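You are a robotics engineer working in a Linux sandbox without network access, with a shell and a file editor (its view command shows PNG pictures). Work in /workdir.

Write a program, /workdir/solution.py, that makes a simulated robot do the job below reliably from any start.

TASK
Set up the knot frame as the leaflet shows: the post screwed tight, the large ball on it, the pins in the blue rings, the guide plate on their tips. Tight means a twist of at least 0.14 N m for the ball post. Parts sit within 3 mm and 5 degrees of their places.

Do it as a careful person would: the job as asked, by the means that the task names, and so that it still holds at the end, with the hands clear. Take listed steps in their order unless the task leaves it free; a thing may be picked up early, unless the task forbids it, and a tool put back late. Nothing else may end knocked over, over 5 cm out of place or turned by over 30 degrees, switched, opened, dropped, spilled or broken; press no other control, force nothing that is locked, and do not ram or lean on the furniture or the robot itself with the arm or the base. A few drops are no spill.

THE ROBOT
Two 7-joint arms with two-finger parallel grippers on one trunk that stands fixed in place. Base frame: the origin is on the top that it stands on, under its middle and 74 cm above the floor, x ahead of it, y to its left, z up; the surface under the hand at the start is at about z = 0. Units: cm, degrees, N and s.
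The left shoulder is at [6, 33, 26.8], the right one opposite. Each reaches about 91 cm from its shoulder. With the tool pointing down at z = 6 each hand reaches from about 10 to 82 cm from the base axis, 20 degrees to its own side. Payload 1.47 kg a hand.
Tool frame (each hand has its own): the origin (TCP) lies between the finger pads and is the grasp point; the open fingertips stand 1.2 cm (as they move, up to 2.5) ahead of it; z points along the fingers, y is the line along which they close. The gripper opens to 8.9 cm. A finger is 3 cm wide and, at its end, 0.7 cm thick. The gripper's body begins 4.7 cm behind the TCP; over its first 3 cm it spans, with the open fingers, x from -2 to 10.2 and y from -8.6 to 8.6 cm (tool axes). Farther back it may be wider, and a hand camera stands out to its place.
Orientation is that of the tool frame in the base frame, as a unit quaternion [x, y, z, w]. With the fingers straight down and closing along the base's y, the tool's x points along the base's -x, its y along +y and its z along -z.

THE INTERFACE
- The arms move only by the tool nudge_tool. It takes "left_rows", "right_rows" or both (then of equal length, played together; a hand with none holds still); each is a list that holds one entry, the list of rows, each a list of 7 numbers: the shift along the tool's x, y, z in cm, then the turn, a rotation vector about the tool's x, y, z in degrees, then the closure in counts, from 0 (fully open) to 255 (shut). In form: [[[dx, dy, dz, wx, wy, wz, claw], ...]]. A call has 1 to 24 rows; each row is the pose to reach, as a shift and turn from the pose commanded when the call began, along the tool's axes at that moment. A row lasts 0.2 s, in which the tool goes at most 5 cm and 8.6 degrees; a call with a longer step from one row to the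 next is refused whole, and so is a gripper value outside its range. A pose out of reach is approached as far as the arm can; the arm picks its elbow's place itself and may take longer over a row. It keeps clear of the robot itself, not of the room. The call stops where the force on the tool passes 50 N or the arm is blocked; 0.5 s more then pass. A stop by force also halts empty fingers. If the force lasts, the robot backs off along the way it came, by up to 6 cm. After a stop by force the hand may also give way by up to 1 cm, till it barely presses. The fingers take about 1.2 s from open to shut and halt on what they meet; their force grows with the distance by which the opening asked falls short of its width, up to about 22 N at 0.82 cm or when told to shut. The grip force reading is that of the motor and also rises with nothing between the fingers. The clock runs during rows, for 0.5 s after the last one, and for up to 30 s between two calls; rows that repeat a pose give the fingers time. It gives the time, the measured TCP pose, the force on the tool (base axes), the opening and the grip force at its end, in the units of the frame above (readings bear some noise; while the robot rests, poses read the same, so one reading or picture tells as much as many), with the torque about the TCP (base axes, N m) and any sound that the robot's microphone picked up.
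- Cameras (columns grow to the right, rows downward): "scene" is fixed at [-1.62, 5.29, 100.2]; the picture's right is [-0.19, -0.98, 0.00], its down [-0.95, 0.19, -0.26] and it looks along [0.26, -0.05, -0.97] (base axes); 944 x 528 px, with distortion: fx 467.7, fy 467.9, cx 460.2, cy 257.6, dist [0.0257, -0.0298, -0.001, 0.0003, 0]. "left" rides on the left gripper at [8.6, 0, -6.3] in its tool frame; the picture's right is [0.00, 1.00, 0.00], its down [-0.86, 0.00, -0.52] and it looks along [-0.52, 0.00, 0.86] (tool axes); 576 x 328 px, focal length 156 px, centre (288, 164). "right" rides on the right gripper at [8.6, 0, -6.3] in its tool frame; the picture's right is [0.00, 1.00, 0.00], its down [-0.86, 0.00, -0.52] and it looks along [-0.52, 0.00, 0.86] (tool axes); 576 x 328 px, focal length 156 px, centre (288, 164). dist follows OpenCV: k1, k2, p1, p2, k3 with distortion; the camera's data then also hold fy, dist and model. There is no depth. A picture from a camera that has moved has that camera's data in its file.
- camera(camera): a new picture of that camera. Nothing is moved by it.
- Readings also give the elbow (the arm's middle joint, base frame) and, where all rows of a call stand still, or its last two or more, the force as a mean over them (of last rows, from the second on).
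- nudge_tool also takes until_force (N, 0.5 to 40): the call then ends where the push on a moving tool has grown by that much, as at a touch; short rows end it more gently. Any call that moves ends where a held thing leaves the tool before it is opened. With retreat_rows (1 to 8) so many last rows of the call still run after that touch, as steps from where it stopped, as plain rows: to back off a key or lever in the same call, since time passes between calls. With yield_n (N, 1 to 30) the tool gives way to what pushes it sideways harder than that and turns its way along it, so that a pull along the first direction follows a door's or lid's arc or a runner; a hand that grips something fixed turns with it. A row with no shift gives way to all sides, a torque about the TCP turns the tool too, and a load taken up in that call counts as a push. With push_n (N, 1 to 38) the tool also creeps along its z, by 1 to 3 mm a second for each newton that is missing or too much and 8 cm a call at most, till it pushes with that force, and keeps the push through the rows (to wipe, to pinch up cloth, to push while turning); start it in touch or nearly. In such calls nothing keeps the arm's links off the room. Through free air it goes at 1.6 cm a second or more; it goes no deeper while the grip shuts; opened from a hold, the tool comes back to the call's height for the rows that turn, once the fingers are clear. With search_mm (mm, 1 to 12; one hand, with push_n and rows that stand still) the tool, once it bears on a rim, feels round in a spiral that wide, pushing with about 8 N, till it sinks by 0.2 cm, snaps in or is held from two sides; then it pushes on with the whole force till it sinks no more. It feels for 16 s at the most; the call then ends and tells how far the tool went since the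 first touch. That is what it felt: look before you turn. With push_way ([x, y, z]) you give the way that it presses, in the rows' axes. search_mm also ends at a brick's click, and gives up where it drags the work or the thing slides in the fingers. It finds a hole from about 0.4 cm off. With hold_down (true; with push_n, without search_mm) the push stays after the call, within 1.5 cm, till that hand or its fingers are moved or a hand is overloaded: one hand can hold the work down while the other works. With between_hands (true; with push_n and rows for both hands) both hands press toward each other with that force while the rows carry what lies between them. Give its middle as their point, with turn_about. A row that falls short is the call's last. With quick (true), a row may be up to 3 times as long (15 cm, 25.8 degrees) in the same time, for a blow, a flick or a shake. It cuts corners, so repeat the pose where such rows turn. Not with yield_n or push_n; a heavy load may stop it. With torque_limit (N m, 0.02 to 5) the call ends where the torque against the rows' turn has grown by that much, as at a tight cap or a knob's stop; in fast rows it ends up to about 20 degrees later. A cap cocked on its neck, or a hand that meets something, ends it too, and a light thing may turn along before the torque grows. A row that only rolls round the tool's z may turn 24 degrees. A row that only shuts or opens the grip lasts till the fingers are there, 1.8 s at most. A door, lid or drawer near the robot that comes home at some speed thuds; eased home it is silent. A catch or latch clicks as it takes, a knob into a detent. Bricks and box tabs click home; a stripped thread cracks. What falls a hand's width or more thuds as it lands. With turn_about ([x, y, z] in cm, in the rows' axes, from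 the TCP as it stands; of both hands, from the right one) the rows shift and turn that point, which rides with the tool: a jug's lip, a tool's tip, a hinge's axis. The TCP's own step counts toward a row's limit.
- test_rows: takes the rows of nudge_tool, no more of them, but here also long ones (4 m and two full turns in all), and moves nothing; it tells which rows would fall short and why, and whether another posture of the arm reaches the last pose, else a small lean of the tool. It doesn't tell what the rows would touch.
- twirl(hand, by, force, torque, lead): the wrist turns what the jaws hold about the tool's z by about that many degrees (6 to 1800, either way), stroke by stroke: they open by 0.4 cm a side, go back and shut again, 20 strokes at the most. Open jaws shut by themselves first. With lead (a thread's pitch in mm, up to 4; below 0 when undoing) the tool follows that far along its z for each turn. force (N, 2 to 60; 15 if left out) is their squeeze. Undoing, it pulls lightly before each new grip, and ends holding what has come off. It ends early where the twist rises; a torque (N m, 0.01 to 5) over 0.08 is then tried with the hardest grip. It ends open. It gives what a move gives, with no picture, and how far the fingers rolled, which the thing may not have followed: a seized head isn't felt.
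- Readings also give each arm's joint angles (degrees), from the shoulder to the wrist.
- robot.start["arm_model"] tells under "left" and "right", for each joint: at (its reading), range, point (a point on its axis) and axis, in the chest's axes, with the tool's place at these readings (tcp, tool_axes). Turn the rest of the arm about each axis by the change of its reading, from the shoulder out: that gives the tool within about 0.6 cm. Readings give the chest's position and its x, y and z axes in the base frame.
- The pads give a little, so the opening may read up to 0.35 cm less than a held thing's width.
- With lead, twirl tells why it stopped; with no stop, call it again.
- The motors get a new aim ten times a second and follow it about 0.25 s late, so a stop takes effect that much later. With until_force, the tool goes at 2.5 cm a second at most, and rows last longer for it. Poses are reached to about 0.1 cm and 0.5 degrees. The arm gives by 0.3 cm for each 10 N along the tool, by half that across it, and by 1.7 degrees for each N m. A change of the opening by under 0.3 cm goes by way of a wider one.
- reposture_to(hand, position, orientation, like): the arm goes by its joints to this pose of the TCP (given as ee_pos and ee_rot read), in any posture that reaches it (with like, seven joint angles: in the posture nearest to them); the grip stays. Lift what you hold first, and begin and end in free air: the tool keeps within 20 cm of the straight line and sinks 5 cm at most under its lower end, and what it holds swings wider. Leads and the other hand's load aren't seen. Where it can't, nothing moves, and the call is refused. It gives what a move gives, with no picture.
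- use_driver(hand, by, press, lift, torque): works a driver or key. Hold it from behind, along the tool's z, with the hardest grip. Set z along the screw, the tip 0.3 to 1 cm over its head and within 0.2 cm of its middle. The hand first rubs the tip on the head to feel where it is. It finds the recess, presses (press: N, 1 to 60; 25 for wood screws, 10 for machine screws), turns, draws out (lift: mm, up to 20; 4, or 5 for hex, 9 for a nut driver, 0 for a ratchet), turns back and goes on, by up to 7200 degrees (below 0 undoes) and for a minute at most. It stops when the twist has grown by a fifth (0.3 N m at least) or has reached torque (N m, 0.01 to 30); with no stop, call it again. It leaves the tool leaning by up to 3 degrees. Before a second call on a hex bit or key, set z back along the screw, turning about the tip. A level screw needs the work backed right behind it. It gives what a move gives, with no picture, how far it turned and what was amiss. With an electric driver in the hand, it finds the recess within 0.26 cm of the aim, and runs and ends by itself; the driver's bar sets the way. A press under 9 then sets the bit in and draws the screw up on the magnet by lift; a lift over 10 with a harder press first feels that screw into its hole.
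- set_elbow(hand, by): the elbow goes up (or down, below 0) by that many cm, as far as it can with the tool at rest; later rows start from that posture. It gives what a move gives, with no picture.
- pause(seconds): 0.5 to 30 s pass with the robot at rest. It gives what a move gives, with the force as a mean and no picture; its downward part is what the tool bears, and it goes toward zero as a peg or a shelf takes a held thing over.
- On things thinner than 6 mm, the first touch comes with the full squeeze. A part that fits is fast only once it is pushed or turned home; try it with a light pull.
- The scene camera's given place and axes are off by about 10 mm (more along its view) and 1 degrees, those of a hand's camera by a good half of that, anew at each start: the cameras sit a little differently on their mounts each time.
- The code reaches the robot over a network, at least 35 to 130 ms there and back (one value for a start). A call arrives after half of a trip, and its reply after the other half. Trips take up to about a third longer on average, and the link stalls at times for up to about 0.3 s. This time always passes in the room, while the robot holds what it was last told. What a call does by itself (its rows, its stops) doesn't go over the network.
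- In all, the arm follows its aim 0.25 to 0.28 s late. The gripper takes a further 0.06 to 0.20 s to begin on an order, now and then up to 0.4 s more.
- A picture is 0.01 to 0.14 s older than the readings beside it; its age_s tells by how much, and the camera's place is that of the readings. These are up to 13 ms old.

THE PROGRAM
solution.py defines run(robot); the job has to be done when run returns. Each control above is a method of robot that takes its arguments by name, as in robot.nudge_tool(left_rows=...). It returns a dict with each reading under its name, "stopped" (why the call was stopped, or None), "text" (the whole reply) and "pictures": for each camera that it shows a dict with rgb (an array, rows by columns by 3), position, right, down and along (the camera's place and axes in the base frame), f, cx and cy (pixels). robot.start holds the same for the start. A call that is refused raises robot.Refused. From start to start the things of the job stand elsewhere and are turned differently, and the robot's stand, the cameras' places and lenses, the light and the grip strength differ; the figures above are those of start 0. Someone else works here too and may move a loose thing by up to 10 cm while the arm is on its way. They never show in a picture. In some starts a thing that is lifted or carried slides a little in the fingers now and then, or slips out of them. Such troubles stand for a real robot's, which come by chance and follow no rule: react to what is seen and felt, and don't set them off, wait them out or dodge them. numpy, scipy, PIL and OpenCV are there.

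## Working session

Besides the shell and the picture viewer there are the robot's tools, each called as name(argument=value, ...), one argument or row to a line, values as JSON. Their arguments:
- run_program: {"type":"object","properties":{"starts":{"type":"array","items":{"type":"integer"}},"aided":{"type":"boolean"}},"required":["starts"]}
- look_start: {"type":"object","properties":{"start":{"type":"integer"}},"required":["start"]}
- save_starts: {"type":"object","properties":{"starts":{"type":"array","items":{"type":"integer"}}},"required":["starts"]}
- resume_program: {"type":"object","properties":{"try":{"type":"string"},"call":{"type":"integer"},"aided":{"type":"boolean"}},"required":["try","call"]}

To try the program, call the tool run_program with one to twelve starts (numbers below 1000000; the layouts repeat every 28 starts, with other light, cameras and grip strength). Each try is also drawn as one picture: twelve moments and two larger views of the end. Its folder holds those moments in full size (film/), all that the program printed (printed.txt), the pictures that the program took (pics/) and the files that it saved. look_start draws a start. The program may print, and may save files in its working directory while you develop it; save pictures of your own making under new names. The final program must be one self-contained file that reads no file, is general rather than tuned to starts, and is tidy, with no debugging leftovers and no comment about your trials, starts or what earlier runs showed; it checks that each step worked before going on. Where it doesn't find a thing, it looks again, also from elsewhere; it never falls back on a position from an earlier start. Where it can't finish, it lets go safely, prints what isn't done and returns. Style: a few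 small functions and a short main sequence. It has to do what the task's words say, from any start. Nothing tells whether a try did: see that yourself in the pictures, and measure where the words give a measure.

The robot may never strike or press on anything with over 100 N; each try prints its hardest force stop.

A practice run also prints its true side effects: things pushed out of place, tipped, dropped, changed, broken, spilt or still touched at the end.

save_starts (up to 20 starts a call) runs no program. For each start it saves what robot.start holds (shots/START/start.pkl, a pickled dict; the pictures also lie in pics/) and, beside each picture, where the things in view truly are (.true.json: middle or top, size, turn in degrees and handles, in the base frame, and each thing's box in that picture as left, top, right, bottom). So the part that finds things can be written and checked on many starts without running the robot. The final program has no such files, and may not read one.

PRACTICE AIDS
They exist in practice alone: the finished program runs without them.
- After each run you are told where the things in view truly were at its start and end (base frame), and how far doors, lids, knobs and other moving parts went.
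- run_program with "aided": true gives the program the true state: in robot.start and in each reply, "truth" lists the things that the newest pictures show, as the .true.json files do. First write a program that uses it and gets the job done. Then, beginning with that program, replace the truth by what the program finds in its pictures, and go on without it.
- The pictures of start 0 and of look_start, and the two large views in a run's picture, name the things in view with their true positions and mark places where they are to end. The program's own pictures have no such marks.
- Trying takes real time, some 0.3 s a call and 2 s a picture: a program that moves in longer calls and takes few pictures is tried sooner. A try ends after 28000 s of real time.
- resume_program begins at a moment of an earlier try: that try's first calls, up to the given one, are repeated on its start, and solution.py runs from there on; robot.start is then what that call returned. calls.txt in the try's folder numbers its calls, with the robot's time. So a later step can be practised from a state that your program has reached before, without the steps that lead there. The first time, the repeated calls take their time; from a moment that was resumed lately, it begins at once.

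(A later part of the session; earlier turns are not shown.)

```bash
cd /workdir; cat src/a_shapes.py src/c1_see.py
```

```text
"""Sets up the monkey fist frame: block, ball post, large ball, four pins, guide plate.

Lengths are in cm, angles in degrees. A pose is a 4 x 4 matrix in the robot's base frame.
A part's own frame has its origin in the part's middle, with z up as the part is built in.
"""
from contextlib import suppress
from dataclasses import dataclass
from itertools import islice, pairwise, product

import cv2
import numpy as np
from scipy.ndimage import binary_erosion, binary_opening
from scipy.spatial import cKDTree
from scipy.spatial.transform import Rotation


class Trouble(Exception):
    """A step did not go as it should."""


# ---------------------------------------------------------------- geometry

X, Y, Z = np.eye(3)


def pose(place=(0, 0, 0), turn=(0, 0, 0)):
    out = np.eye(4)
    out[:3, :3] = cv2.Rodrigues(np.radians(np.array(turn, float)))[0]
    out[:3, 3] = place
    return out


def upright(place, yaw=0.0):
    return pose(place, (0, 0, yaw))


def raised(at, height):
    return pose((0, 0, height)) @ at


def backed(tool, distance):
    return tool @ pose((0, 0, -distance))


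def shifted(at, change):
    """The pose after a shift and a turn about its own origin, both along the base's axes."""
    out = pose(turn=change[3:]) @ at
    out[:3, 3] = at[:3, 3] + change[:3]
    return out


def tool_at(place, yaw, pitch=0.0):
    """Fingers down, the camera looking toward yaw; a positive pitch makes it look more steeply."""
    return upright(place, yaw) @ pose(turn=(0, 180 + pitch, 0))


def frame(y, z, place):
    out = pose(place)
    out[:3, :3] = np.c_[np.cross(y, z), y, z]
    return out


def yaw_and_lean(tool):
    plumb = pose(turn=-unit(np.cross(-Z, tool[:3, 2])) * tilt(-tool[:3, 2])) @ tool
    return heading(-plumb[:3, 0]), turn_of(inverse(plumb) @ tool)[:2]


def inverse(at):
    return np.linalg.inv(at)


def apply(at, points):
    return points @ at[:3, :3].T + at[:3, 3]


def length(vectors):
    return np.linalg.norm(vectors, axis=-1)


def unit(vectors):
    return vectors / np.maximum(length(vectors), 1e-9)[..., None]


def turn_of(at):
    return Rotation.from_matrix(at[:3, :3]).as_rotvec(degrees=True)


def heading(vector):
    return np.degrees(np.arctan2(vector[1], vector[0]))


def tilt(axis):
    return np.degrees(np.arccos(np.clip(axis[2], -1, 1)))


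def apart(a, b):
    return length(a[:3, 3] - b[:3, 3])


def close(a, b, distance, angle):
    return apart(a, b) < distance and length(turn_of(inverse(a) @ b)) < angle


def span(low, high, step=0.6):
    return np.linspace(low, high, int(np.ceil((high - low) / step)) + 1)


def grid(*axes):
    return np.stack(np.meshgrid(*axes, indexing='ij'), -1).reshape(-1, len(axes))


# ---------------------------------------------------------------- shapes as points and as edges

def circle(radius, z=0.0, count=24):
    a = np.linspace(0, 2 * np.pi, count, endpoint=False)
    return np.c_[radius * np.cos(a), radius * np.sin(a), np.full(count, z)]


def box(x, y, z):
    points = grid(span(-x, x), span(-y, y), span(-z, z))
    return points[np.isclose(abs(points), (x, y, z)).any(1)]


def tube(radius, low, high, count=24):
    return np.vstack([circle(radius, z, count) for z in span(low, high)])


def sphere(radius):
    return np.vstack([circle(radius * np.sin(a), radius * np.cos(a)) for a in span(0, np.pi, 0.2)])


def edges(points, along, first, second):
    """Samples of an edge: their place, its direction, and the normals of the two faces that meet there."""
    return np.stack(np.broadcast_arrays(points, along, first, second), 1)


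def line(start, end, first, second, step=0.45):
    count = int(np.ceil(length(end - start) / step))
    return edges(start + np.outer((np.arange(count) + 0.5) / count, end - start), unit(end - start), first, second)


def box_edges(*half):
    out = []
    for axis, a, b in product(range(3), (1, -1), (1, -1)):
        along, first, second = np.roll(np.eye(3), -axis, 0) * [[1], [a], [b]]
        middle = (first + second) * half
        out.append(line(middle - along * half, middle + along * half, first, second))
    return np.vstack(out)


def rim(radius, z, count=20):
    """Where the end face of a rod meets its side."""
    out = circle(1, count=count)
    return edges(circle(radius, z, count), np.cross(Z, out), np.sign(z) * Z, out)


def marks(radius, z, places=((0, 0),), count=12):
    """Circles on a flat face: holes, printed rings, screw heads."""
    along, normal = np.cross(Z, circle(1, count=count)), np.sign(z) * Z
    return np.vstack([edges(circle(radius, z, count) + (x, y, 0), along, normal, normal) for x, y in places])


def flanks(*profile):
    """Both sides of a rod, as seen from its x axis; the profile lists radius and z."""
    return np.vstack([line(r * side + z * Z, r2 * side + z2 * Z, X + side / 99, side / 99 - X, 0.35)
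                      for (r, z), (r2, z2) in pairwise(profile) for side in (Y, -Y)])


def horizon(radius):
    """The outline of a ball, as seen from its x axis."""
    out = np.roll(circle(1, count=36), 1, 1)
    return edges(radius * out, np.cross(X, out), X + out / 99, out / 99 - X)


# ---------------------------------------------------------------- the kit

@dataclass(eq=False)
class Kind:
    name: str
    form: str                       # box, rod or ball
    half: tuple                     # half its size along x, y and z
    tone: str
    skin: np.ndarray                # points on its surface
    edges: np.ndarray

    @property
    def width(self):
        return 2 * self.half[0]


@dataclass(eq=False)
class Thing:
    kind: Kind
    at: np.ndarray = None           # where it was seen last
    lost: bool = True

    @property
    def skin(self):
        return apply(self.at, self.kind.skin)


def boxlike(name, half, tone, *circles):
    return Kind(name, 'box', half, tone, box(*half), np.vstack([box_edges(*half), *circles]))


def both_faces(radius, z, places=((0, 0),), count=12):
    return np.vstack([marks(radius, z, places, count), marks(radius, -z, places, count)])


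CORNERS = [(2, 2), (-2, 2), (-2, -2), (2, -2)]
RINGS = [*CORNERS, (2, 0), (0, 2), (-2, 0), (0, -2)]
SLOTS = (-6, -2, 2, 6)
BASE_TOP, BLOCK_TOP, STUD_TOP, PIN_FLOOR = 1.2, 3.7, 5.0, 0.4

NEST = (3.3, 3.3, 1.0)              # half the size of the ridges round the block, from the base's middle
BASE = boxlike('base', (5.5, 6.5, 0.6), 'slate', marks(0.45, 0.6, grid((4.5, -4.5), (5.5, -5.5))))
BASE.skin = np.vstack([BASE.skin, tube(0.3, 0.6, 4.4, 6), box_edges(3.1, 3.1, 1.0)[:, 0].clip((-4, -4, 1.0))])
RACK = boxlike('pin rack', (9.0, 1.8, 1.1), 'wood')
BLOCK = boxlike('pin block', (2.8, 2.8, 1.25), 'painted wood', both_faces(0.42, 1.25, RINGS), marks(0.75, 1.25, RINGS))
PLATE = boxlike('guide plate', (2.7, 2.7, 0.5), 'green', both_faces(0.34, 0.5, CORNERS), both_faces(1.2, 0.5, count=24))
POST = Kind('ball post', 'rod', (1.1, 1.1, 1.6), 'brass', tube(1.1, -1.6, 1.6),
            np.vstack([flanks((1.1, -1.6), (1.1, 1.6)), rim(1.1, 1.6), rim(1.1, -1.6), marks(0.4, -1.6)]))
PIN = Kind('pin', 'rod', (0.4, 0.4, 5.75), 'change', tube(0.4, -5.75, 5.75, 8),
           np.vstack([flanks((0.4, -5.75), (0.4, 4.25)), flanks((0.3, 4.25), (0.3, 5.35), (0.1, 5.75)),
                      rim(0.4, -5.75), rim(0.1, 5.75, 6)]))
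BALL = Kind('large ball', 'ball', (1.9, 1.9, 1.9), 'brown', sphere(1.9), horizon(1.92))
LEAFLET = Kind('leaflet', 'box', (14.85, 21, 0.05), 'paper', grid(span(-14.85, 14.85, 1), span(-21, 21, 1), [0]),
               box_edges(14.85, 21, 0.05)[::3])


def standing(kind, on, x=0.0, y=0.0, z=0.0):
    """The pose of a part whose foot is at x and y of another part, at the height z over the table."""
    return upright(on[:3, 3] * (1, 1, 0), heading(on[:3, 0])) @ pose((x, y, z + kind.half[2]))


def wobbles(slot):
    """A pin's poses in a hole of the rack, which lets it lean to any side."""
    return [slot @ pose(-4.85 * Z, 6 * axis) @ pose(4.85 * Z) for axis in circle(1, count=16)]


def on_table(kind, at):
    return raised(at, -apply(at, kind.skin)[:, 2].min())


# ---------------------------------------------------------------- the robot's own shape

def robot_body():
    """Points on the mast and on the feet of both arms."""
    pole = tube(2.0, 11.8, 45, 12)
    pole[:, 0] -= 1 + 0.1 * (pole[:, 2] - 11.8)
    foot = np.vstack([tube(6.4, 0, 1, 48), tube(4.8, 1, 16, 36)])
    return np.vstack([tube(5.1, 0, 9, 48), box(9.9, 2.9, 1.45) + (-3.2, 0, 10.45), pole, foot + (6, 33, 0), foot + (6, -33, 0)])


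def fingertips(gap):
    """How far the fingertips stand ahead of the tool's origin at this opening."""
    return np.sqrt(5.5 ** 2 - (gap / 2 - 0.95) ** 2) - 3.03


def hand_boxes(gap):
    """The hand as boxes (x from, x to, |y| from, |y| to, front z), each reaching back along the tool."""
    tip, pad = fingertips(gap), gap / 2
    return np.array([(-1.55, 1.55, pad, pad + 0.8, tip), (-1.55, 1.55, pad, pad + 1.6, tip - 1.1),
                     (-1.5, 1.5, pad + 0.5, pad + 3.0, tip - 3.7), (-1.0, 1.0, pad + 0.5, min(pad + 5.3, 9.1), tip - 5.2),
                     (-3.1, 3.1, -9, 5.7, -4.4), (-4.3, 4.3, -9, 5.9, -9.5), (-6.1, 0, -9, 3.0, -7.5),
                     (7.4, 11.6, -9, 1.8, -5.8), (0, 7.4, -9, 1.8, -9.4), (-6.2, 6.2, -9, 6.2, -15.5)])


def lowest(tool, boxes):
    """The height of the lowest corner of some of the hand's boxes."""
    x, x2, _, y, z = boxes.T
    return tool[2, 3] + (np.minimum(x * tool[2, 0], x2 * tool[2, 0]) - y * abs(tool[2, 1]) + z * tool[2, 2]).min()


def clearance(tool, gap, obstacles, far=3.0):
    """The least distance from the hand to the obstacles, up to far."""
    local = apply(inverse(tool), obstacles)
    local = local[(local[:, 2] < 2.5 + far) & (abs(local[:, 0] - 2.7) < 9 + far) & (abs(local[:, 1]) < 9.1 + far)]
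    x, y, z = local[:, :1], abs(local[:, 1:2]), local[:, 2:]
    b = hand_boxes(gap).T
    outside = np.stack([np.maximum(b[0] - x, x - b[1]), np.maximum(b[2] - y, y - b[3]), z - b[4]])
    distance = np.sqrt((np.maximum(outside, 0) ** 2).sum(0)) + np.minimum(outside.max(0), 0)
    return distance.min(initial=far)


# ---------------------------------------------------------------- pictures

# Colours as (warmth, greenness), measured against the grey of the table.
HUES = {'grey': [(0, 0)], 'slate': [(-0.27, -0.02)], 'green': [(-0.31, 0.4), (-0.2, 0.2)],
        'wood': [(0.27, 0.02), (0.43, 0.05)], 'brown': [(0.63, -0.02), (0.48, -0.05)],
        'brass': [(1.15, 0.33), (0.75, 0.22), (0.4, 0.18)], 'paint': [(0.5, -0.2), (0.1, -0.14), (-0.3, -0.2)],
        'other': [(0.03, 0.38), (-0.9, -0.05), (1.5, -0.15), (0.9, -0.45)]}
CELL = 0.35
XS, YS = np.arange(-2, 60, CELL), np.arange(-45, 45, CELL)


def colours(rgb, table):
    """Warmth, greenness and lightness of each pixel, against those of the pixels marked as table."""
    red, green, blue = np.moveaxis(np.log(cv2.GaussianBlur(rgb, (0, 0), 0.6) + 8), 2, 0)
    colour = np.dstack([red - blue, green - (red + blue) / 2, (red + green + blue) / 3])
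    return colour - np.median(colour[table], 0)


def tone_maps(colour):
    """For each tone, how much every pixel has of it."""
    warm, greenish, light = np.moveaxis(colour, 2, 0).copy()
    off = np.array([np.min([(warm - a) ** 2 + 4 * (greenish - b) ** 2 for a, b in hues], 0) for hues in HUES.values()])
    share = np.exp((off.min(0) - off) / 0.015)
    tones = dict(zip(HUES, share / share.sum(0)))
    tones['painted wood'] = tones['wood'] + tones['brown'] + tones['paint']
    tones['paper'] = np.clip(-warm / 0.06, -2, 2.5)
    tones['anything'] = np.maximum(1 - tones['grey'], np.clip((-0.6 - light) / 0.3, 0, 1))
    return tones


def blocked(eye, points, boxes):
    """Which points are hidden from the eye by boxes, each given as a pose and half its size."""
    frames, halves = inverse(np.array([b[0] for b in boxes])), np.array([b[1] for b in boxes])[:, None]
    start = (frames[:, :3, :3] @ eye + frames[:, :3, 3])[:, None]
    way = (points - eye - 0.25 * unit(points - eye)) @ frames[:, :3, :3].transpose(0, 2, 1) + 1e-9
    a, b = (-halves - start) / way, (halves - start) / way
    return (np.maximum(np.minimum(a, b).max(2), 0) < np.minimum(np.maximum(a, b).min(2), 1)).any(0)


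def facing(kind, at, eye):
    """The pose of a round part, spun so that its x axis points to the eye."""
    if kind.form == 'box':
        return at
    local = apply(inverse(at), eye)
    return at @ upright((0, 0, 0), heading(local)) @ pose(turn=(0, tilt(unit(local)) - 90 if kind.form == 'ball' else 0, 0))


class View:
    """One picture from a hand's camera."""

    def __init__(self, hand, picture):
        self.hand, self.rgb = hand, picture['rgb'].astype(np.float32)
        self.lens = np.array([[picture['f'], 0, picture['cx']], [0, picture['f'], picture['cy']], [0, 0, 1]])
        self.tool, self.given = hand.tool, hand.tool @ hand.holder
        self.fingers = [(self.tool @ pose(((x + x2) / 2, side * (max(y, 0) + y2) / 2, z - 5)), ((x2 - x) / 2, (y2 - max(y, 0)) / 2, 5))
                        for x, x2, y, y2, z in hand_boxes(hand.gap)[:5] for side in (1, -1)]
        height, width = self.rgb.shape[:2]
        rays = self.rays(grid(np.arange(2, height, 4), np.arange(2, width, 4))[:, ::-1])
        ground = self.eye + rays * self.eye[2] / np.maximum(-rays[:, 2:], 0.01)
        clear = ~blocked(self.eye, ground, self.fingers)
        table = clear & (abs(ground - (25, 0, 0)) < (20, 45, 1)).all(1)
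        self.clear, table = (cv2.resize(mask.reshape(-1, width // 4).astype(np.float32), (width, height))
                             for mask in (clear, table if table.sum() > 200 else clear))
        self.colour = colours(self.rgb, table > 0.5)
        self.tones = tone_maps(self.colour)

    def compare(self, old, doubtful):
        """Adds the tone of what may have changed since an old view from the same place. Steel has no other."""
        warp = self.onto(0.8) @ inverse(old.onto(0.8))
        before = cv2.warpPerspective(old.colour, warp, self.rgb.shape[1::-1], borderMode=cv2.BORDER_REPLICATE)
        before += cv2.medianBlur(np.clip((self.colour - before) * 100 + 128, 0, 255).astype(np.uint8), 31) / np.float32(100) - 1.28
        beyond = np.maximum(self.colour - cv2.dilate(before, None), cv2.erode(before, None) - self.colour)
        self.tones['change'] = np.clip(length(beyond.clip(0)) / 0.06 - 0.2, 1 - self.beside(doubtful), 1)

    @property
    def camera(self):
        return self.given @ pose(self.hand.mount[:3], self.hand.mount[3:])

    @property
    def eye(self):
        return self.camera[:3, 3]

    def rays(self, pixels):
        return np.insert(pixels, 2, 1, -1) @ inverse(self.lens).T @ self.camera[:3, :3].T

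    def pixels(self, points):
        seen = apply(inverse(self.camera), points) @ self.lens.T
        return seen[..., :2] / np.maximum(seen[..., 2:], 1e-3)

    def beside(self, things):
        """The part of the picture that shows neither the fingers nor these things."""
        mask = np.ones_like(self.clear)
        for thing in things:
< truncated lines 379-405 >
... outline(self, kind, at, others, inner=False):
        """The visible edge samples: points, pixels, the way outward in the picture, and pixels outward per cm."""
        eye, at = self.eye, facing(kind, at, self.eye)
        points, along, first, second = np.moveaxis(kind.edges @ at[:3, :3].T, 1, 0)
        points = points + at[:3, 3]
        sight = unit(eye - points)
        a, b = (first * sight).sum(1), (second * sight).sum(1)
        keep = (a * b < 0) | (inner & (np.minimum(a, b) > 0.2))
        keep[keep] = self.sees(points[keep], others)
        points, pixels = points[keep], self.pixels(points[keep])
        across = unit(self.pixels(points + 0.01 * along[keep]) - pixels)[:, ::-1] * (1, -1)
        outward = ((self.pixels(points + 0.01 * (first + second)[keep]) - pixels) * across).sum(1, keepdims=True)
        across, local = np.where(outward < 0, -across, across), apply(inverse(self.camera), points)
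        slopes = np.c_[across, -(across * local[:, :2]).sum(1) / local[:, 2]] * self.lens[0, 0] / local[:, 2:]
        return points, pixels, across, slopes @ self.camera[:3, :3].T


def profiles(image, pixels, across, steps):
    """The image's values at these steps (in pixels) across each edge sample."""
    places = (pixels[:, None] + across[:, None] * np.asarray(steps)[..., None]).astype(np.float32)
    return cv2.remap(image, places, None, cv2.INTER_LINEAR, borderMode=cv2.BORDER_REPLICATE)


def ridges(view, pixels, across, widths):
    """Whether a grey bar of these widths stands out from what lies on both its sides."""
    steps = np.outer(widths, -np.linspace(0, 1, 7))
    steps[:, (0, -1)] += (1.5, -1.5)
    colour = profiles(view.colour, pixels, across, steps)
    inside, change = colour[:, 1:-1] - colour[:, :1], colour[:, -1:] - colour[:, :1]
    blend = np.clip((inside * change).sum(2) / (length(change) ** 2 + 1e-6), 0, 1)
    greyish = length(colour[:, 1:-1, :2]) < 0.22
    new = profiles(view.tones['change'], pixels, across, steps[:, 1:-1]).max(1) if 'change' in view.tones else 1
    return new * np.clip((greyish * length(inside - blend[..., None] * change)).max(1) / 0.07 - 0.4, 0, 1)


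def evidence(kind, at, views, others):
    """For each visible sample of the outline: near 1 if the part's tone ends there, near 0 if not."""
    out = []
    for view in views:
        _, pixels, across, slopes = view.outline(kind, at, others)
        if len(pixels) and kind is PIN:
            out.extend(ridges(view, pixels, across, 0.8 * length(slopes)))
        elif len(pixels):
            steps = np.outer(np.maximum(1.6, 0.25 * length(slopes)), (-1, 1))
            out.extend(np.clip(profiles(view.tones[kind.tone], pixels, across, steps) @ (1, -1), -1, 1))
    return out


def match(kind, at, views, others=()):
    samples = evidence(kind, at, views, others)
    return np.sum(samples) / (len(samples) + 3)


def stands(pin):
    return pin.at[2, 2] > 0.9999


def shows_pin(at, views, others):
    """Whether the views together show a pin at this pose, and two of them alone. A single one may show any grey bar there."""
    second = sorted(match(PIN, at, [view], others) for view in views)[-2:][0]
    return min(second, match(PIN, at, views, others)) > 0.65


def edge_offsets(view, kind, at, others, window, fine):
    """How far outward the picture's edges lie from the model's: points, pixels per cm, offsets, weights."""
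    points, pixels, across, slopes = view.outline(kind, at, others, inner=fine)
    if not len(points):
        return points, slopes, np.zeros(0), np.zeros(0)
    steps = np.arange(-2.5 * window - 0.5, 2.5 * window + 0.6, 0.5)
    values = profiles(view.rgb if fine else view.tones[kind.tone], pixels, across, steps)
    rise, steps = values[:, 2:] - values[:, :-2], steps[1:-1]
    strength = (length(rise) / 25) ** 3 if fine else (np.maximum(-rise, 0) / 0.2) ** 2
    strength = strength * np.exp(-0.5 * (steps / window) ** 2)
    total = strength.sum(1) + 1e-9
    return points, slopes, strength @ steps / total, total / (total + 2)


def levers(points, slopes, origin):
    return np.c_[slopes, np.radians(np.cross(points - origin, slopes))]


COARSE = [(5, False), (4, False), (3, False), (2, False), (1.5, False)]
FINE = [(1.2, True), (1.0, True), (0.8, True), (0.8, True), (0.8, True)]
MOUNT_SLACK = np.array([0.7, 0.7, 1.0, 0.7, 0.7, 0.7])


def adjust(loose, views, others=(), passes=COARSE + FINE, hands=()):
    """Moves things, and the cameras on the given hands, till the models' edges lie on those in the pictures.

    loose maps each thing to its slack, a 6 x 6 matrix whose columns are likely shifts and turns.
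    """
    unknowns = [*loose, *hands]
    starts = {thing: thing.at for thing in loose}
    values = np.array([np.zeros(6) for _ in loose] + [hand.mount / MOUNT_SLACK for hand in hands])
    for window, fine in passes:
        normal, right = np.eye(values.size), -values.ravel()
        for (thing, slack), view in product(loose.items(), views):
            points, slopes, offsets, weights = edge_offsets(view, thing.kind, thing.at, [t for t in others if t is not thing], window, fine)
            rows = np.zeros((len(points), *values.shape))
            rows[:, unknowns.index(thing)] = levers(points, slopes, thing.at[:3, 3]) @ slack
            if view.hand in hands:
                rows[:, unknowns.index(view.hand)] = -levers(points, slopes, view.eye) @ np.kron(np.eye(2), view.camera[:3, :3]) * MOUNT_SLACK
            rows = rows.reshape(len(points), values.size)
            weights = weights / (1 + (offsets / (0.6 * window)) ** 2) / window ** 2
            normal += rows.T * weights @ rows
            right += rows.T * weights @ offsets
        values += np.linalg.solve(normal, right).reshape(values.shape)
        for (thing, slack), value in zip(loose.items(), values):
            thing.at = shifted(starts[thing], slack @ value)
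        for hand, value in zip(hands, values[len(loose):]):
            hand.mount = value * MOUNT_SLACK


FLAT = np.diag([1, 1, 0, 0, 0, 10.0])
FREE = np.diag([1, 1, 1, 15, 15, 15.0])


def slid(kind, at, steps, views, others):
    """The pose that matches best after one of these steps."""
    return max((pose(step) @ at for step in steps), key=lambda to: match(kind, to, views, others) - 0.01 * apart(at, to))


def fitted(kind, at, slack, views, others=()):
    """The match and the pose of the best fit near the given pose."""
    trial = Thing(kind, at)
    if kind is PIN and len(views) == 1:     # one view does not show its ends well enough
        slack = slack - np.pad(np.outer(at[:3, 2], at[:3, 2]), (0, 3)) @ slack
    adjust({trial: slack}, views, others, (COARSE if kind is not PIN else [(2, True), (1.5, True)]) + FINE)
    if kind is PIN and len(views) > 1:
        trial.at = slid(kind, trial.at, np.outer(span(-3, 3, 0.25), trial.at[:3, 2]), views, others)
        adjust({trial: slack}, views, others, FINE)
    return match(kind, trial.at, views, others), trial.at


def resting(kind, at, views, others):
    """The best fit near a guess that does not lie inside other things; flat on the table wins if it is about as good."""
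    at = fitted(kind, at, FREE / 2, views, others)[1]
    at = max(at, on_table(kind, at), key=lambda at: at[2, 3])
    at = at if kind is BALL else facing(kind, at, at[:3, 3] + Z)
    up = max(np.vstack([at[:3, :3].T, -at[:3, :3].T]), key=lambda axis: axis[2])
    level = on_table(kind, shifted(at, np.r_[0, 0, 0, unit(np.cross(up, Z)) * tilt(up)]))
    fits = (match(kind, at, views, others) - (0.06 if differ(kind, at, level) > 0.4 else 0.2), at), fitted(kind, level, FLAT, views, others)
    return max(((score - 3 * sunk(kind, at, others), at) for score, at in fits), key=lambda fit: fit[0])


# ---------------------------------------------------------------- finding things

def volume(views, tone, zs, ignored=()):
    """For the cells over the table: the share of the views that see this tone there."""
    found = seen = 0
    for view in views:
        mask = view.beside(ignored)
        found = found + np.dstack([view.layer(view.tones[tone] * mask, z) for z in zs])
        seen = seen + np.dstack([view.layer(mask, z) for z in zs])
    return found / np.maximum(seen, 2)


def turns(kind, leans):
    for lean in leans:
        whole = 180 if lean % 90 == 0 else 360
        step = whole if kind.form != 'box' and lean == 0 else min(15, 25 / max(kind.half))
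        yield from (upright((0, 0, 0), yaw) @ pose(turn=(0, lean, 0)) for yaw in np.arange(0, whole, step))


def guesses(kind, leans, views, top, ignored=()):
    """Poses at which the kind fills cells of its tone and leaves those beside it empty, the best first."""
    zs = np.arange(0.3, top, CELL)
    cells, corner = volume(views, kind.tone, zs, ignored), np.array([XS[0], YS[0], zs[0]])
    random = np.random.default_rng(0)
    seeds = random.permutation(np.argwhere(cells > 0.55 * cells.max()))[:3000]
    cells = np.pad(cells, 64)
    inside = random.permutation(kind.skin)[:40] * np.maximum(1 - 0.4 / np.array(kind.half), 0)
    found = []
    for turn in turns(kind, leans):
        skin, body = apply(turn, kind.skin), apply(turn, inside)
        hull = cv2.convexHull(skin[:, :2].astype(np.float32))[:, 0]
        edge = np.vstack([np.linspace(a, b, int(length(b - a) * 2) + 1, endpoint=False) + 0.6 * unit(b - a)[::-1] * (1, -1)
                          for a, b in zip(hull, np.roll(hull, -1, 0))])
        beside = np.c_[edge, skin[cKDTree(skin[:, :2]).query(edge, 4)[1], 2].mean(1)]
        anchor = body[length(body).argmin()]
        places = corner + seeds * CELL - anchor

        def filled(points):
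            offsets = np.round((points - anchor) / CELL).astype(int) + 64
            return cells.ravel()[(seeds @ cells.strides)[:, None] // 4 + offsets @ cells.strides // 4].mean(1)

        scores = filled(body) - filled(random.permutation(beside)[:40]) - 0.04 * abs(places[:, 2] + skin[:, 2].min())
        found += [(scores[i], pose(places[i]) @ turn) for i in np.argsort(-scores)[:40]]
    return distinct(kind, found)


def distinct(kind, found):
    """The six best of these scored poses that are not alike."""
    best = []
    for _, at in sorted(found, key=lambda f: -f[0]):
        near = [other for other in best if apart(at, other) < 3]
        if len(best) < 6 and len(near) < 3 and all(differ(kind, at, other) > 1.0 for other in near):
            best.append(at)
    return best


def strokes(view, others):
    """The longest straight pieces of new grey bars in a picture, each as the rays to both its ends."""
    ends = cv2.createLineSegmentDetector(scale=1.5).detect(view.rgb.mean(2).astype(np.uint8))[0].reshape(-1, 2, 2)
    ends, side = np.repeat(ends, 3, 0), np.tile((0, 0.5, 1), len(ends))[:, None]
    across = unit(ends[:, 1] - ends[:, 0])[:, ::-1] * (1, -1)
    widths = PIN.width * view.lens[0, 0] * np.maximum(-view.rays(ends.mean(1))[:, 2:], 0) / (view.eye[2] - 1.5)
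    ends = ends + (across * widths * (side - 0.5))[:, None]
    free, samples = view.beside(others), np.linspace(ends[:, 0], ends[:, 1], 7)
    share = np.mean([ridges(view, pixels + across * widths / 2, across, widths[:, 0]) * profiles(free, pixels, across, [0])[:, 0]
                     for pixels in samples], 0)
    return view.rays(ends[np.argsort(-share ** 3 * length(ends[:, 1] - ends[:, 0]) * (widths[:, 0] > 1.5))[:30]])


def pin_guesses(views, others):
    """Poses of a pin along lines that two views agree on, or that one view sees on the table."""
    pieces, found = [(view.eye, rays) for view in views for rays in strokes(view, [t for t in others if t.kind is PIN])], []
    planes = [(0.4 * Z, Z)] + [(eye, np.cross(*rays)) for eye, rays in pieces]
    for (eye, rays), (point, normal) in product(pieces, planes):
        a, b = eye + rays * ((point - eye) @ normal / (rays @ normal + 1e-9))[:, None]
        if 2.5 < length(b - a) < 12.5 and 0 < min(a[2], b[2]) < 6:
            at = upright((a + b) / 2, heading(b - a)) @ pose(turn=(0, tilt(unit(b - a)), 0))
            found.append((match(PIN, at, views, others), at))
    return distinct(PIN, found)


def topness(kind, at, view, others):
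    """Above 0 if this end of the part looks like its top: painted rings on the block, no dark bore in the post."""
    def seen(image, points):
        return view.values(image, apply(at, points), others)

    square = max(unit(view.eye - apply(at, kind.half * Z)) @ at[:3, 2] - 0.2, 0)
    if kind is BLOCK:
        return square * np.nansum(seen(view.tones['paint'], marks(0.62, 1.25, RINGS)[:, 0]) - 0.08) / 50
    bore, face = (seen(view.colour, circle(radius, 1.6))[:, 2].mean() for radius in (0.25, 0.6))
    return square * (0.27 + bore - face)


def right_way_up(kind, at, views, others, doubt):
    """The pose, turned end for end if the pictures speak for that by more than doubt."""
    over = at @ pose(turn=(0, 180, 0))
    if kind not in (BLOCK, POST):
        return at if at[2, 2] > 0 else over
    signs = [np.nansum([topness(kind, end, view, others) for view in views]) + 0.01 * end[2, 2] for end in (at, over)]
    return over if signs[1] > signs[0] + doubt else at


def sunk(kind, at, things):
    """How deep a part's surface would lie in the table or in other things, on average."""
    points = apply(at, kind.skin)
    depths = [(thing.kind.half - abs(apply(inverse(thing.at), points))).min(1) for thing in things if thing.kind.form == 'box']
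    return np.max([-points[:, 2], *depths], 0).clip(0).mean()


def differ(kind, a, b):
    """How far a part's surface at one pose lies from that at another, at most."""
    return cKDTree(apply(a, kind.skin)).query(apply(b, kind.skin[::5]))[0].max()


def find_leaflet(views):
    """The leaflet's pose, from the line where its cool white meets the table."""
    paper = volume(views, 'paper', np.array([0.2]))[..., 0]
    feet, best = grid(span(31, 56, 0.4), span(-20, 20, 1.5), [0]), (-np.inf, None)
    for yaw in span(-20, 20, 2):
        across = apply(upright((0, 0, 0), yaw), grid((-1, 1), span(-21, 21, 1.5), [0]))
        cells = ((feet[:, None, :2] + across[:, :2] - (XS[0], YS[0])) / CELL).astype(np.float32)
        before, beyond = np.split(cv2.remap(paper, cells[..., 1], cells[..., 0], cv2.INTER_LINEAR), 2, 1)
        scores = np.clip(beyond - before, -1, 1).mean(1)
        best = max(best, (scores.max(), upright(feet[scores.argmax()], yaw)), key=lambda b: b[0])
    return best[0], best[1] @ pose(turn=(0, -63.2, 0)) @ pose((14.85, 0, 0))


def find_clutter(views, things):
    """Points on whatever else lies on the table: the cells that hardly any view sees through."""
    zs = np.arange(0.3, 6, CELL)
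    solid = np.minimum.accumulate(volume(views, 'anything', zs, things) > 0.8, 2)
    solid &= binary_opening(solid[..., 0], np.ones((2, 2)))[..., None]
    points = grid(XS, YS, zs)[(solid & ~binary_erosion(solid)).ravel()]
    known = np.vstack([robot_body(), *(thing.skin for thing in things)])
    return points[cKDTree(known[:, :2]).query(points[:, :2])[0] > 0.5]
```

```bash
cd /workdir; sed -n 90,125p src/c1_see.py; cat src/c2_hand.py src/d_plan.py
```

```text
        return seen[..., :2] / np.maximum(seen[..., 2:], 1e-3)

    def beside(self, things):
        """The part of the picture that shows neither the fingers nor these things."""
        mask = np.ones_like(self.clear)
        for thing in things:
            cv2.fillConvexPoly(mask, cv2.convexHull(self.pixels(thing.skin).clip(-9999, 9999).round().astype(np.int32)), 0)
        return self.clear * cv2.erode(mask, np.ones((3, 3)))

    def onto(self, z):
        """The map from the level grid of cells at this height into the picture."""
        return self.lens @ inverse(self.camera)[:3] @ [[0, CELL, XS[0]], [CELL, 0, YS[0]], [0, 0, z], [0, 0, 1]]

    def layer(self, image, z):
        """The image laid onto that grid."""
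        warp = self.onto(z)
        ahead = np.add.outer(warp[2, 1] * np.arange(len(XS)), warp[2, 0] * np.arange(len(YS))) + warp[2, 2] > 2
        return ahead * cv2.warpPerspective(image, warp, ahead.shape[::-1], flags=cv2.WARP_INVERSE_MAP | cv2.INTER_LINEAR)

    def sees(self, points, things):
        pixels = self.pixels(points)
        seen = ((pixels > 4) & (pixels < np.array(self.rgb.shape[1::-1]) - 5)).all(1)
        boxes = [(thing.at, half) for thing in things for half in [thing.kind.half] + [NEST] * (thing.kind is BASE)]
        seen[seen] = ~blocked(self.eye, points[seen], self.fingers + boxes)
        return seen

    def values(self, image, points, things):
        """The image's values at these points; not a number where they are hidden."""
        values = cv2.remap(image, self.pixels(points)[None].astype(np.float32), None, cv2.INTER_LINEAR)[0]
        values[~self.sees(points, things)] = np.nan
        return values

    def outline(self, kind, at, others, inner=False):
        """The visible edge samples: points, pixels, the way outward in the picture, and pixels outward per cm."""
        eye, at = self.eye, facing(kind, at, self.eye)
        points, along, first, second = np.moveaxis(kind.edges @ at[:3, :3].T, 1, 0)


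# ---------------------------------------------------------------- the hands

OPEN = 8.87


class Hand:
    def __init__(self, robot, name):
        self.robot, self.name, self.side = robot, name, 1 if name == 'left' else -1
        self.shoulder = np.array([6.0, 33.0 * self.side, 26.8])
        self.reply, self.claw, self.parked = robot.start, 0, False
        self.aim = self.tool            # the pose last commanded
        self.held = self.grip = None    # the thing in the fingers, and its pose in the tool's frame
        picture = robot.start['pictures'][name]
        self.holder = inverse(self.tool) @ frame(picture['down'], picture['along'], picture['position'])
        self.mount = np.zeros(6)        # how the camera sits off its given place: shift and turn

    @property
    def tool(self):
        out = pose(self.reply[self.name + '_ee_pos'])
        out[:3, :3] = Rotation.from_quat(self.reply[self.name + '_ee_rot']).as_matrix()
        return out

    @property
    def gap(self):
        return self.reply[self.name + '_finger_gap']

    @property
    def joints(self):
        return self.reply[self.name + '_joint angles']

    def look(self):
        return View(self, self.robot.camera(camera=self.name)['pictures'][self.name])

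    def mirrored(self, x, y, z, yaw):
        return tool_at((x, y * self.side, z), yaw * self.side)

    def roll(self, tool):
        """The wrist's roll from the direction of the shoulder; its joint ends near 0 and 360."""
        return (yaw_and_lean(tool)[0] - heading(tool[:3, 3] - self.shoulder)) % 360

    def path(self, stops, start=None, step=4.0):
        """Poses along straight lines through the stops; the wrist turns the way its joint allows."""
        def coordinates(tool, near):
            roll = self.roll(tool)
            if near is not None and not 25 < roll < 335 and not 60 < near < 300:
                roll += 360 * round((near - roll) / 360)
            return np.r_[tool[:3, 3], roll + heading(tool[:3, 3] - self.shoulder), yaw_and_lean(tool)[1]], roll

        by_joint = 180 + self.side * self.joints[6]
        here, roll = coordinates(self.aim, by_joint) if start is None else coordinates(start, None)
        poses = []
        for stop in stops:
            there, roll = coordinates(stop, roll)
            change = there - here
            count = int(np.ceil(max(length(change[:3]) / step, abs(change[3:]).sum() / 7.5, 1)))
            for c in here + np.outer(np.minimum(np.arange(1, count + 2) / count, 1), change):
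                poses.append(tool_at(c[:3], c[3]) @ pose(turn=(c[4], c[5], 0)))
            here = there
        return poses

    def rows(self, poses):
        """The poses as steps from the commanded pose, with turns that grow without a jump."""
        rows, turn = [], np.zeros(3)
        for relative in inverse(self.aim) @ np.array(poses):
            new = turn_of(relative)
            turn = min(new, new - 360 * unit(new), key=lambda t: length(t - turn)) if length(new) > 1 else new
            rows.append([*map(float, relative[:3, 3]), *map(float, turn), self.claw])
        return {self.name + '_rows': [rows]}

    def reaches(self, stops):
        if not stops:
            return False
        poses = self.path(stops)
        some = [poses[i] for i in np.unique(np.linspace(0, len(poses) - 1, 24).round().astype(int))]
        try:
            return 'every row is in reach' in self.robot.test_rows(**self.rows(some))['text']
        except self.robot.Refused:
            return False

    def play(self, poses, **options):
        """Runs the poses and keeps track of what is held; tells whether something stopped the hand."""
        self.parked = False
        for first in range(0, len(poses), 22):
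            some = poses[first:first + 22]
            self.reply = self.robot.nudge_tool(**self.rows(some + some[-1:] * 2), **options)
            self.follow(some[-1])
            self.check_hold()
            if 'blocked' in str(self.reply['stopped']) or not (self.reply['stopped'] or close(self.tool, some[-1], 1.5, 6)):
                raise Trouble(f'the {self.name} hand does not get where it should')
            if self.reply['stopped']:
                return True
        return False

    def follow(self, goal):
        """Keeps track of the commanded pose, which the arm misses by a little each time."""
        error = inverse(goal) @ self.tool
        arrived = not self.reply['stopped'] and close(self.tool, goal, 0.4, 2)
        self.aim = goal @ pose(0.3 * error[:3, 3], 0.3 * turn_of(error)) if arrived else self.tool

    def check_hold(self):
        thing = self.held
        if thing:
            thing.at = self.tool @ self.grip
            if abs(self.gap - thing.kind.width + 0.1) > 0.35 or 'left the tool' in str(self.reply['stopped']):
                self.held, thing.lost = None, True
                raise Trouble(f'the {thing.kind.name} is not in the fingers')

    def move(self, *stops):
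        if self.play(self.path(stops, step=2.5 if self.held else 4)):
            raise Trouble(f'the {self.name} hand has met something')

    def feel(self, *stops, force=4.0, step=1.0):
        """Goes slowly through the stops; tells whether it touched something on the way."""
        return self.play(self.path(stops, step=step), until_force=force)

    def open_to(self, gap):
        claw = int(np.clip(round((OPEN - gap) / 0.0351), 0, 255)) if gap else 255
        if claw != self.claw:
            self.claw, self.held = claw, None
            self.play([self.aim])

    def unwind(self, goal):
        """Goes to the goal by the joints, into the posture with the elbow up and the wrist untwisted."""
        place, turn = goal[:3, 3].tolist(), Rotation.from_matrix(goal[:3, :3]).as_quat().tolist()
        self.reply = self.robot.reposture_to(hand=self.name, position=place, orientation=turn, like=[0, 0, 0, 100, 0, 80, 0])
        self.follow(goal)

    def twirl(self):
        """Screws in what is between the fingers; tells whether it has come tight."""
        self.reply, self.claw = self.robot.twirl(hand=self.name, by=1800, force=15, torque=0.2, lead=1.25), None
        self.aim = self.tool
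        return 'torque' in str(self.reply['stopped'])

    def grasp(self, thing):
        self.open_to(0)
        self.held, self.grip = thing, inverse(self.tool) @ thing.at
        self.grip[:3, 3] -= self.grip[1, 3] * Y
        self.grip[:3, :3] = squared(self.grip, thing.kind)[:3, :3]
        self.check_hold()


# ---------------------------------------------------------------- planning

def squared(grip, kind):
    """A part's pose in the tool's frame after the pads have turned it parallel to themselves."""
    if kind.form == 'box':
        normal = max(np.vstack([grip[:3, :2].T, -grip[:3, :2].T]), key=lambda axis: axis[1])
    else:
        normal = unit(Y - grip[:3, 2] * grip[1, 2]) if kind.form == 'rod' else Y
    return pose(turn=np.degrees(np.cross(normal, Y))) @ grip


def closings(kind, at):
    """The directions along which the fingers can close on a part."""
    if kind.form == 'box':
        return [side * axis for axis in at[:3, :2].T if abs(axis[2]) < 0.6 for side in (1, -1)]
    if kind is BALL or abs(at[2, 2]) > 0.996:
        return circle(1)
    return [side * unit(np.cross(Z, at[:3, 2])) for side in (1, -1)]


def grasps(thing):
    """Tool poses that take the thing between the pads, from above or leaning, each with a cost."""
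    kind, at, boxes = thing.kind, thing.at, hand_boxes(thing.kind.width)[:1]
    floor = max(0, thing.skin[:, 2].min()) + min(0.65, 0.3 * min(kind.half)) + 0.3 * (kind is BLOCK)
    if kind is not PIN:
        holds = [(0, 0, 0.9)] + [(0.5, 0, 0)] * int(at[2, 2] < 0.9)
    else:
        holds = [(0, 3.4, 0.9)] if at[2, 2] > 0.7 else [(abs(along) / 3, along, 1.1) for along in span(-4.8, 4.8, 1.2)]
    for closing, pitch, (cost, along, depth) in product(closings(kind, at), range(-45, 46, 15), holds):
        tool = frame(closing, unit(closing * closing[2] - Z), apply(at, along * Z)) @ pose((0, 0, 0), (0, pitch, 0))
        tool = backed(tool, fingertips(kind.width) - depth)
        askew = (kind is PIN) * tilt([0, 0, abs(tool[:3, 2 if at[2, 2] > 0.7 else 0] @ at[:3, 2])])
        if askew < (1 if stands(thing) else 20):
            yield cost + askew / 5, raised(tool, max(0, floor - lowest(tool, boxes)))


def awkwardness(hand, tool):
    """How poorly a pose suits this arm; infinite if it is not worth trying."""
    wrist = backed(tool, 25)[:3, 3]
    reach, other = length((wrist - hand.shoulder)[:2]), length((wrist - hand.shoulder * (1, -1, 1))[:2])
    roll, lean = abs(hand.roll(tool) - 180), tilt(-tool[:3, 2])
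    if roll > 150 or lean > 62 or not 17 < reach < 72 or other < 16:
        return np.inf
    mast = length(np.linspace(hand.shoulder, wrist, 20)[:, :2]).min()
    near = max(0, 27 - reach) / 3 + max(0, 27 - other) / 1.5 + max(0, 11 - mast) / 1.5
    return lean / 15 + (roll / 150) ** 4 + max(0, reach - 45) / 15 + near


def reluctance(hand, tool, tried):
    """What speaks against this hand at this pose, earlier attempts like it included."""
    repeats = sum(1 + 2 * (abs(at - tool).max() < 0.4) for other, at in tried if other is hand and apart(at, tool) < 2)
    return awkwardness(hand, tool) + hand.parked + repeats


def crowding(tool, gap, obstacles):
    """How near a pose comes to other things; infinite if it touches them or the table."""
    boxes = hand_boxes(gap)
    tips, body = lowest(tool, boxes[:1]), lowest(tool, boxes[2:])
    room = clearance(tool, gap, obstacles[obstacles[:, 2] > tips - 0.02])
    return np.inf if room < 0.05 or tips < 0.03 or body < 1 else 2.5 / (room + 0.1)


def nearby(points, at, radius=28):
    return points[length(points[:, :2] - at[:2, 3]) < radius]


def spun(kind, at):
    """The poses that count as the same for this part."""
    return [at @ upright((0, 0, 0), yaw) for yaw in range(0, 360, 90 if kind.form == 'box' else 15)]


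def endings(hand, kind, grip, goals, obstacles):
    """The three goals that suit this grip best, each with a cost."""
    ranked = sorted(((awkwardness(hand, goal @ inverse(grip)), goal) for goal in goals), key=lambda r: r[0])
    best = []
    for cost, goal in ranked:
        if cost == np.inf or (len(best) == 3 and cost + 0.4 > best[-1][0]):
            break
        cost += max(crowding(raised(goal, height) @ inverse(grip), kind.width + 1.0, obstacles) for height in (0, 2, 4)) / 2
        best = sorted([*best, (cost, goal)], key=lambda b: b[0])[:3]
    return [b for b in best if b[0] < np.inf]


def transfers(hands, thing, goals, obstacles, tried):
    """Ways to bring the thing to one of the goals, the best first: hand, grasp, opening, goal."""
    kind, here, there = thing.kind, nearby(obstacles, thing.at), nearby(obstacles, goals[0], 34)
    picks = []
    for cost, grasp in grasps(thing):
        crowd, gap = min((crowding(grasp, kind.width + extra, here) + 1 / extra, kind.width + extra) for extra in (0.7, 1.3, 2.6))
        lean = np.degrees(np.arccos(np.clip(-(np.array(goals) @ inverse(thing.at) @ grasp)[:, 2, 2].min(), -1, 1)))
        picks += [(cost + crowd + reluctance(hand, grasp, tried), lean, hand, grasp, gap) for hand in hands]
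    picks = sorted((p for p in picks if p[0] < np.inf and p[1] < 62), key=lambda p: p[0] + p[1] / 15)[:30]
    ways = [(cost + more + abs(hand.roll(grasp) - hand.roll(goal @ inverse(thing.at) @ grasp)) / 400, hand, grasp, gap, goal)
            for cost, _, hand, grasp, gap in picks for more, goal in endings(hand, kind, inverse(grasp) @ thing.at, goals, there)]
    return [way[1:] for way in sorted(ways, key=lambda w: w[0])]


def contacts(thing):
    """Where the shut fingertips can move a thing, with x the way: behind it, or on top of a pin, to drag it along."""
    skin, pin = thing.skin, thing.kind is PIN and bool(thing.at[2, 2] < 0.7)
    for yaw in heading(thing.at[:3, 2 * pin]) + np.arange(0, 360, 180 if pin else 30):
        line = upright((*thing.at[:2, 3], max(0, skin[:, 2].min()) + 0.25), yaw)
        yield line @ pose((apply(inverse(line), skin)[:, 0].min() - 2.4) * X)
        for along, veer in product((-4, 0, 4) * pin, (-20, 0, 20)):
            yield upright(apply(thing.at, along * Z) + 0.2 * Z, yaw + veer)


def shoves(hands, thing, obstacles, tried):
    """Ways to slide a thing into free room, the best first: hand, start, end."""
    skin, here, ways = thing.skin, nearby(obstacles, thing.at), []
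    walls = cKDTree(here[here[:, 2] > max(0, skin[:, 2].min()) + 0.2])
    for contact, distance in product(contacts(thing), (4, 8)):
        way = contact[:3, 0]
        rooms = [walls.query(skin[::3] + way * d)[0] for d in span(0, distance, 1)]
        cost = 10 * max(np.mean(room < 0.2) for room in rooms) - min(np.percentile(rooms[-1], 75), 4)
        for side, turn, pitch in product((0, 0.6, -0.6), range(0, 360, 90), (0, 25, -25)):
            tool = backed(contact @ tool_at((0, side * (2 if turn % 180 else 1), 0), turn, pitch), fingertips(0))
            start = raised(tool, contact[2, 3] - lowest(tool, hand_boxes(0)[:1]))
            poses = [pose(way * d) @ start for d in span(0, distance + 0.8, 1.5)]
            more = abs(side) + max(crowding(tool, 0, here) for tool in poses) / 4
            ways += [(cost + more + reluctance(hand, start, tried), hand, start, poses[-1]) for hand in hands]
    return [way[1:] for way in sorted(ways, key=lambda w: w[0]) if way[0] < np.inf]


def routes(hand, start, goal, obstacles, held=None):
    """The stops of free ways to the goal, for the hand and what it holds, the lowest first."""
    tree = cKDTree(obstacles)
    load = apply(inverse(start), held.skin[::3]) if held else np.array([(0, 0, 4.5)])

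    def room(tool):
        return clearance(tool, held.kind.width if held else hand.gap, obstacles)

    def cruises(tool):
        points = apply(tool, load)
        return min(room(tool), tree.query(points, distance_upper_bound=3)[0].min(), points[:, 2].min() - 2) > 1.8

    def ascent(tool, height):
        margin = min(1.0, 0.6 * room(tool), room(tool) - 0.1)
        for back in (backed(tool, distance) for distance in (0, 5, 10)):
            stops = [back, raised(back, max(0, height - back[2, 3]))]
            if cruises(stops[1]) and all(room(t) >= margin for t in hand.path(stops, tool, 1.5)):
                return stops

    for height in np.arange(min(start[2, 3], goal[2, 3]), 42, 2.5):
        up = ascent(start, height)
        down = up and ascent(goal, height)
        if down:
            middle = down[1].copy()
            middle[:2, 3] = 27, (start[1, 3] + goal[1, 3]) / 2
            for across in ([down[1]], [middle, down[1]]):
                if all(map(cruises, hand.path(across, up[1], 1.5))):
                    yield [b for a, b in pairwise([start, *up, *across, down[0], goal]) if not np.allclose(a, b)] or [goal]


def route(*task):
    return next(routes(*task), None)
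```

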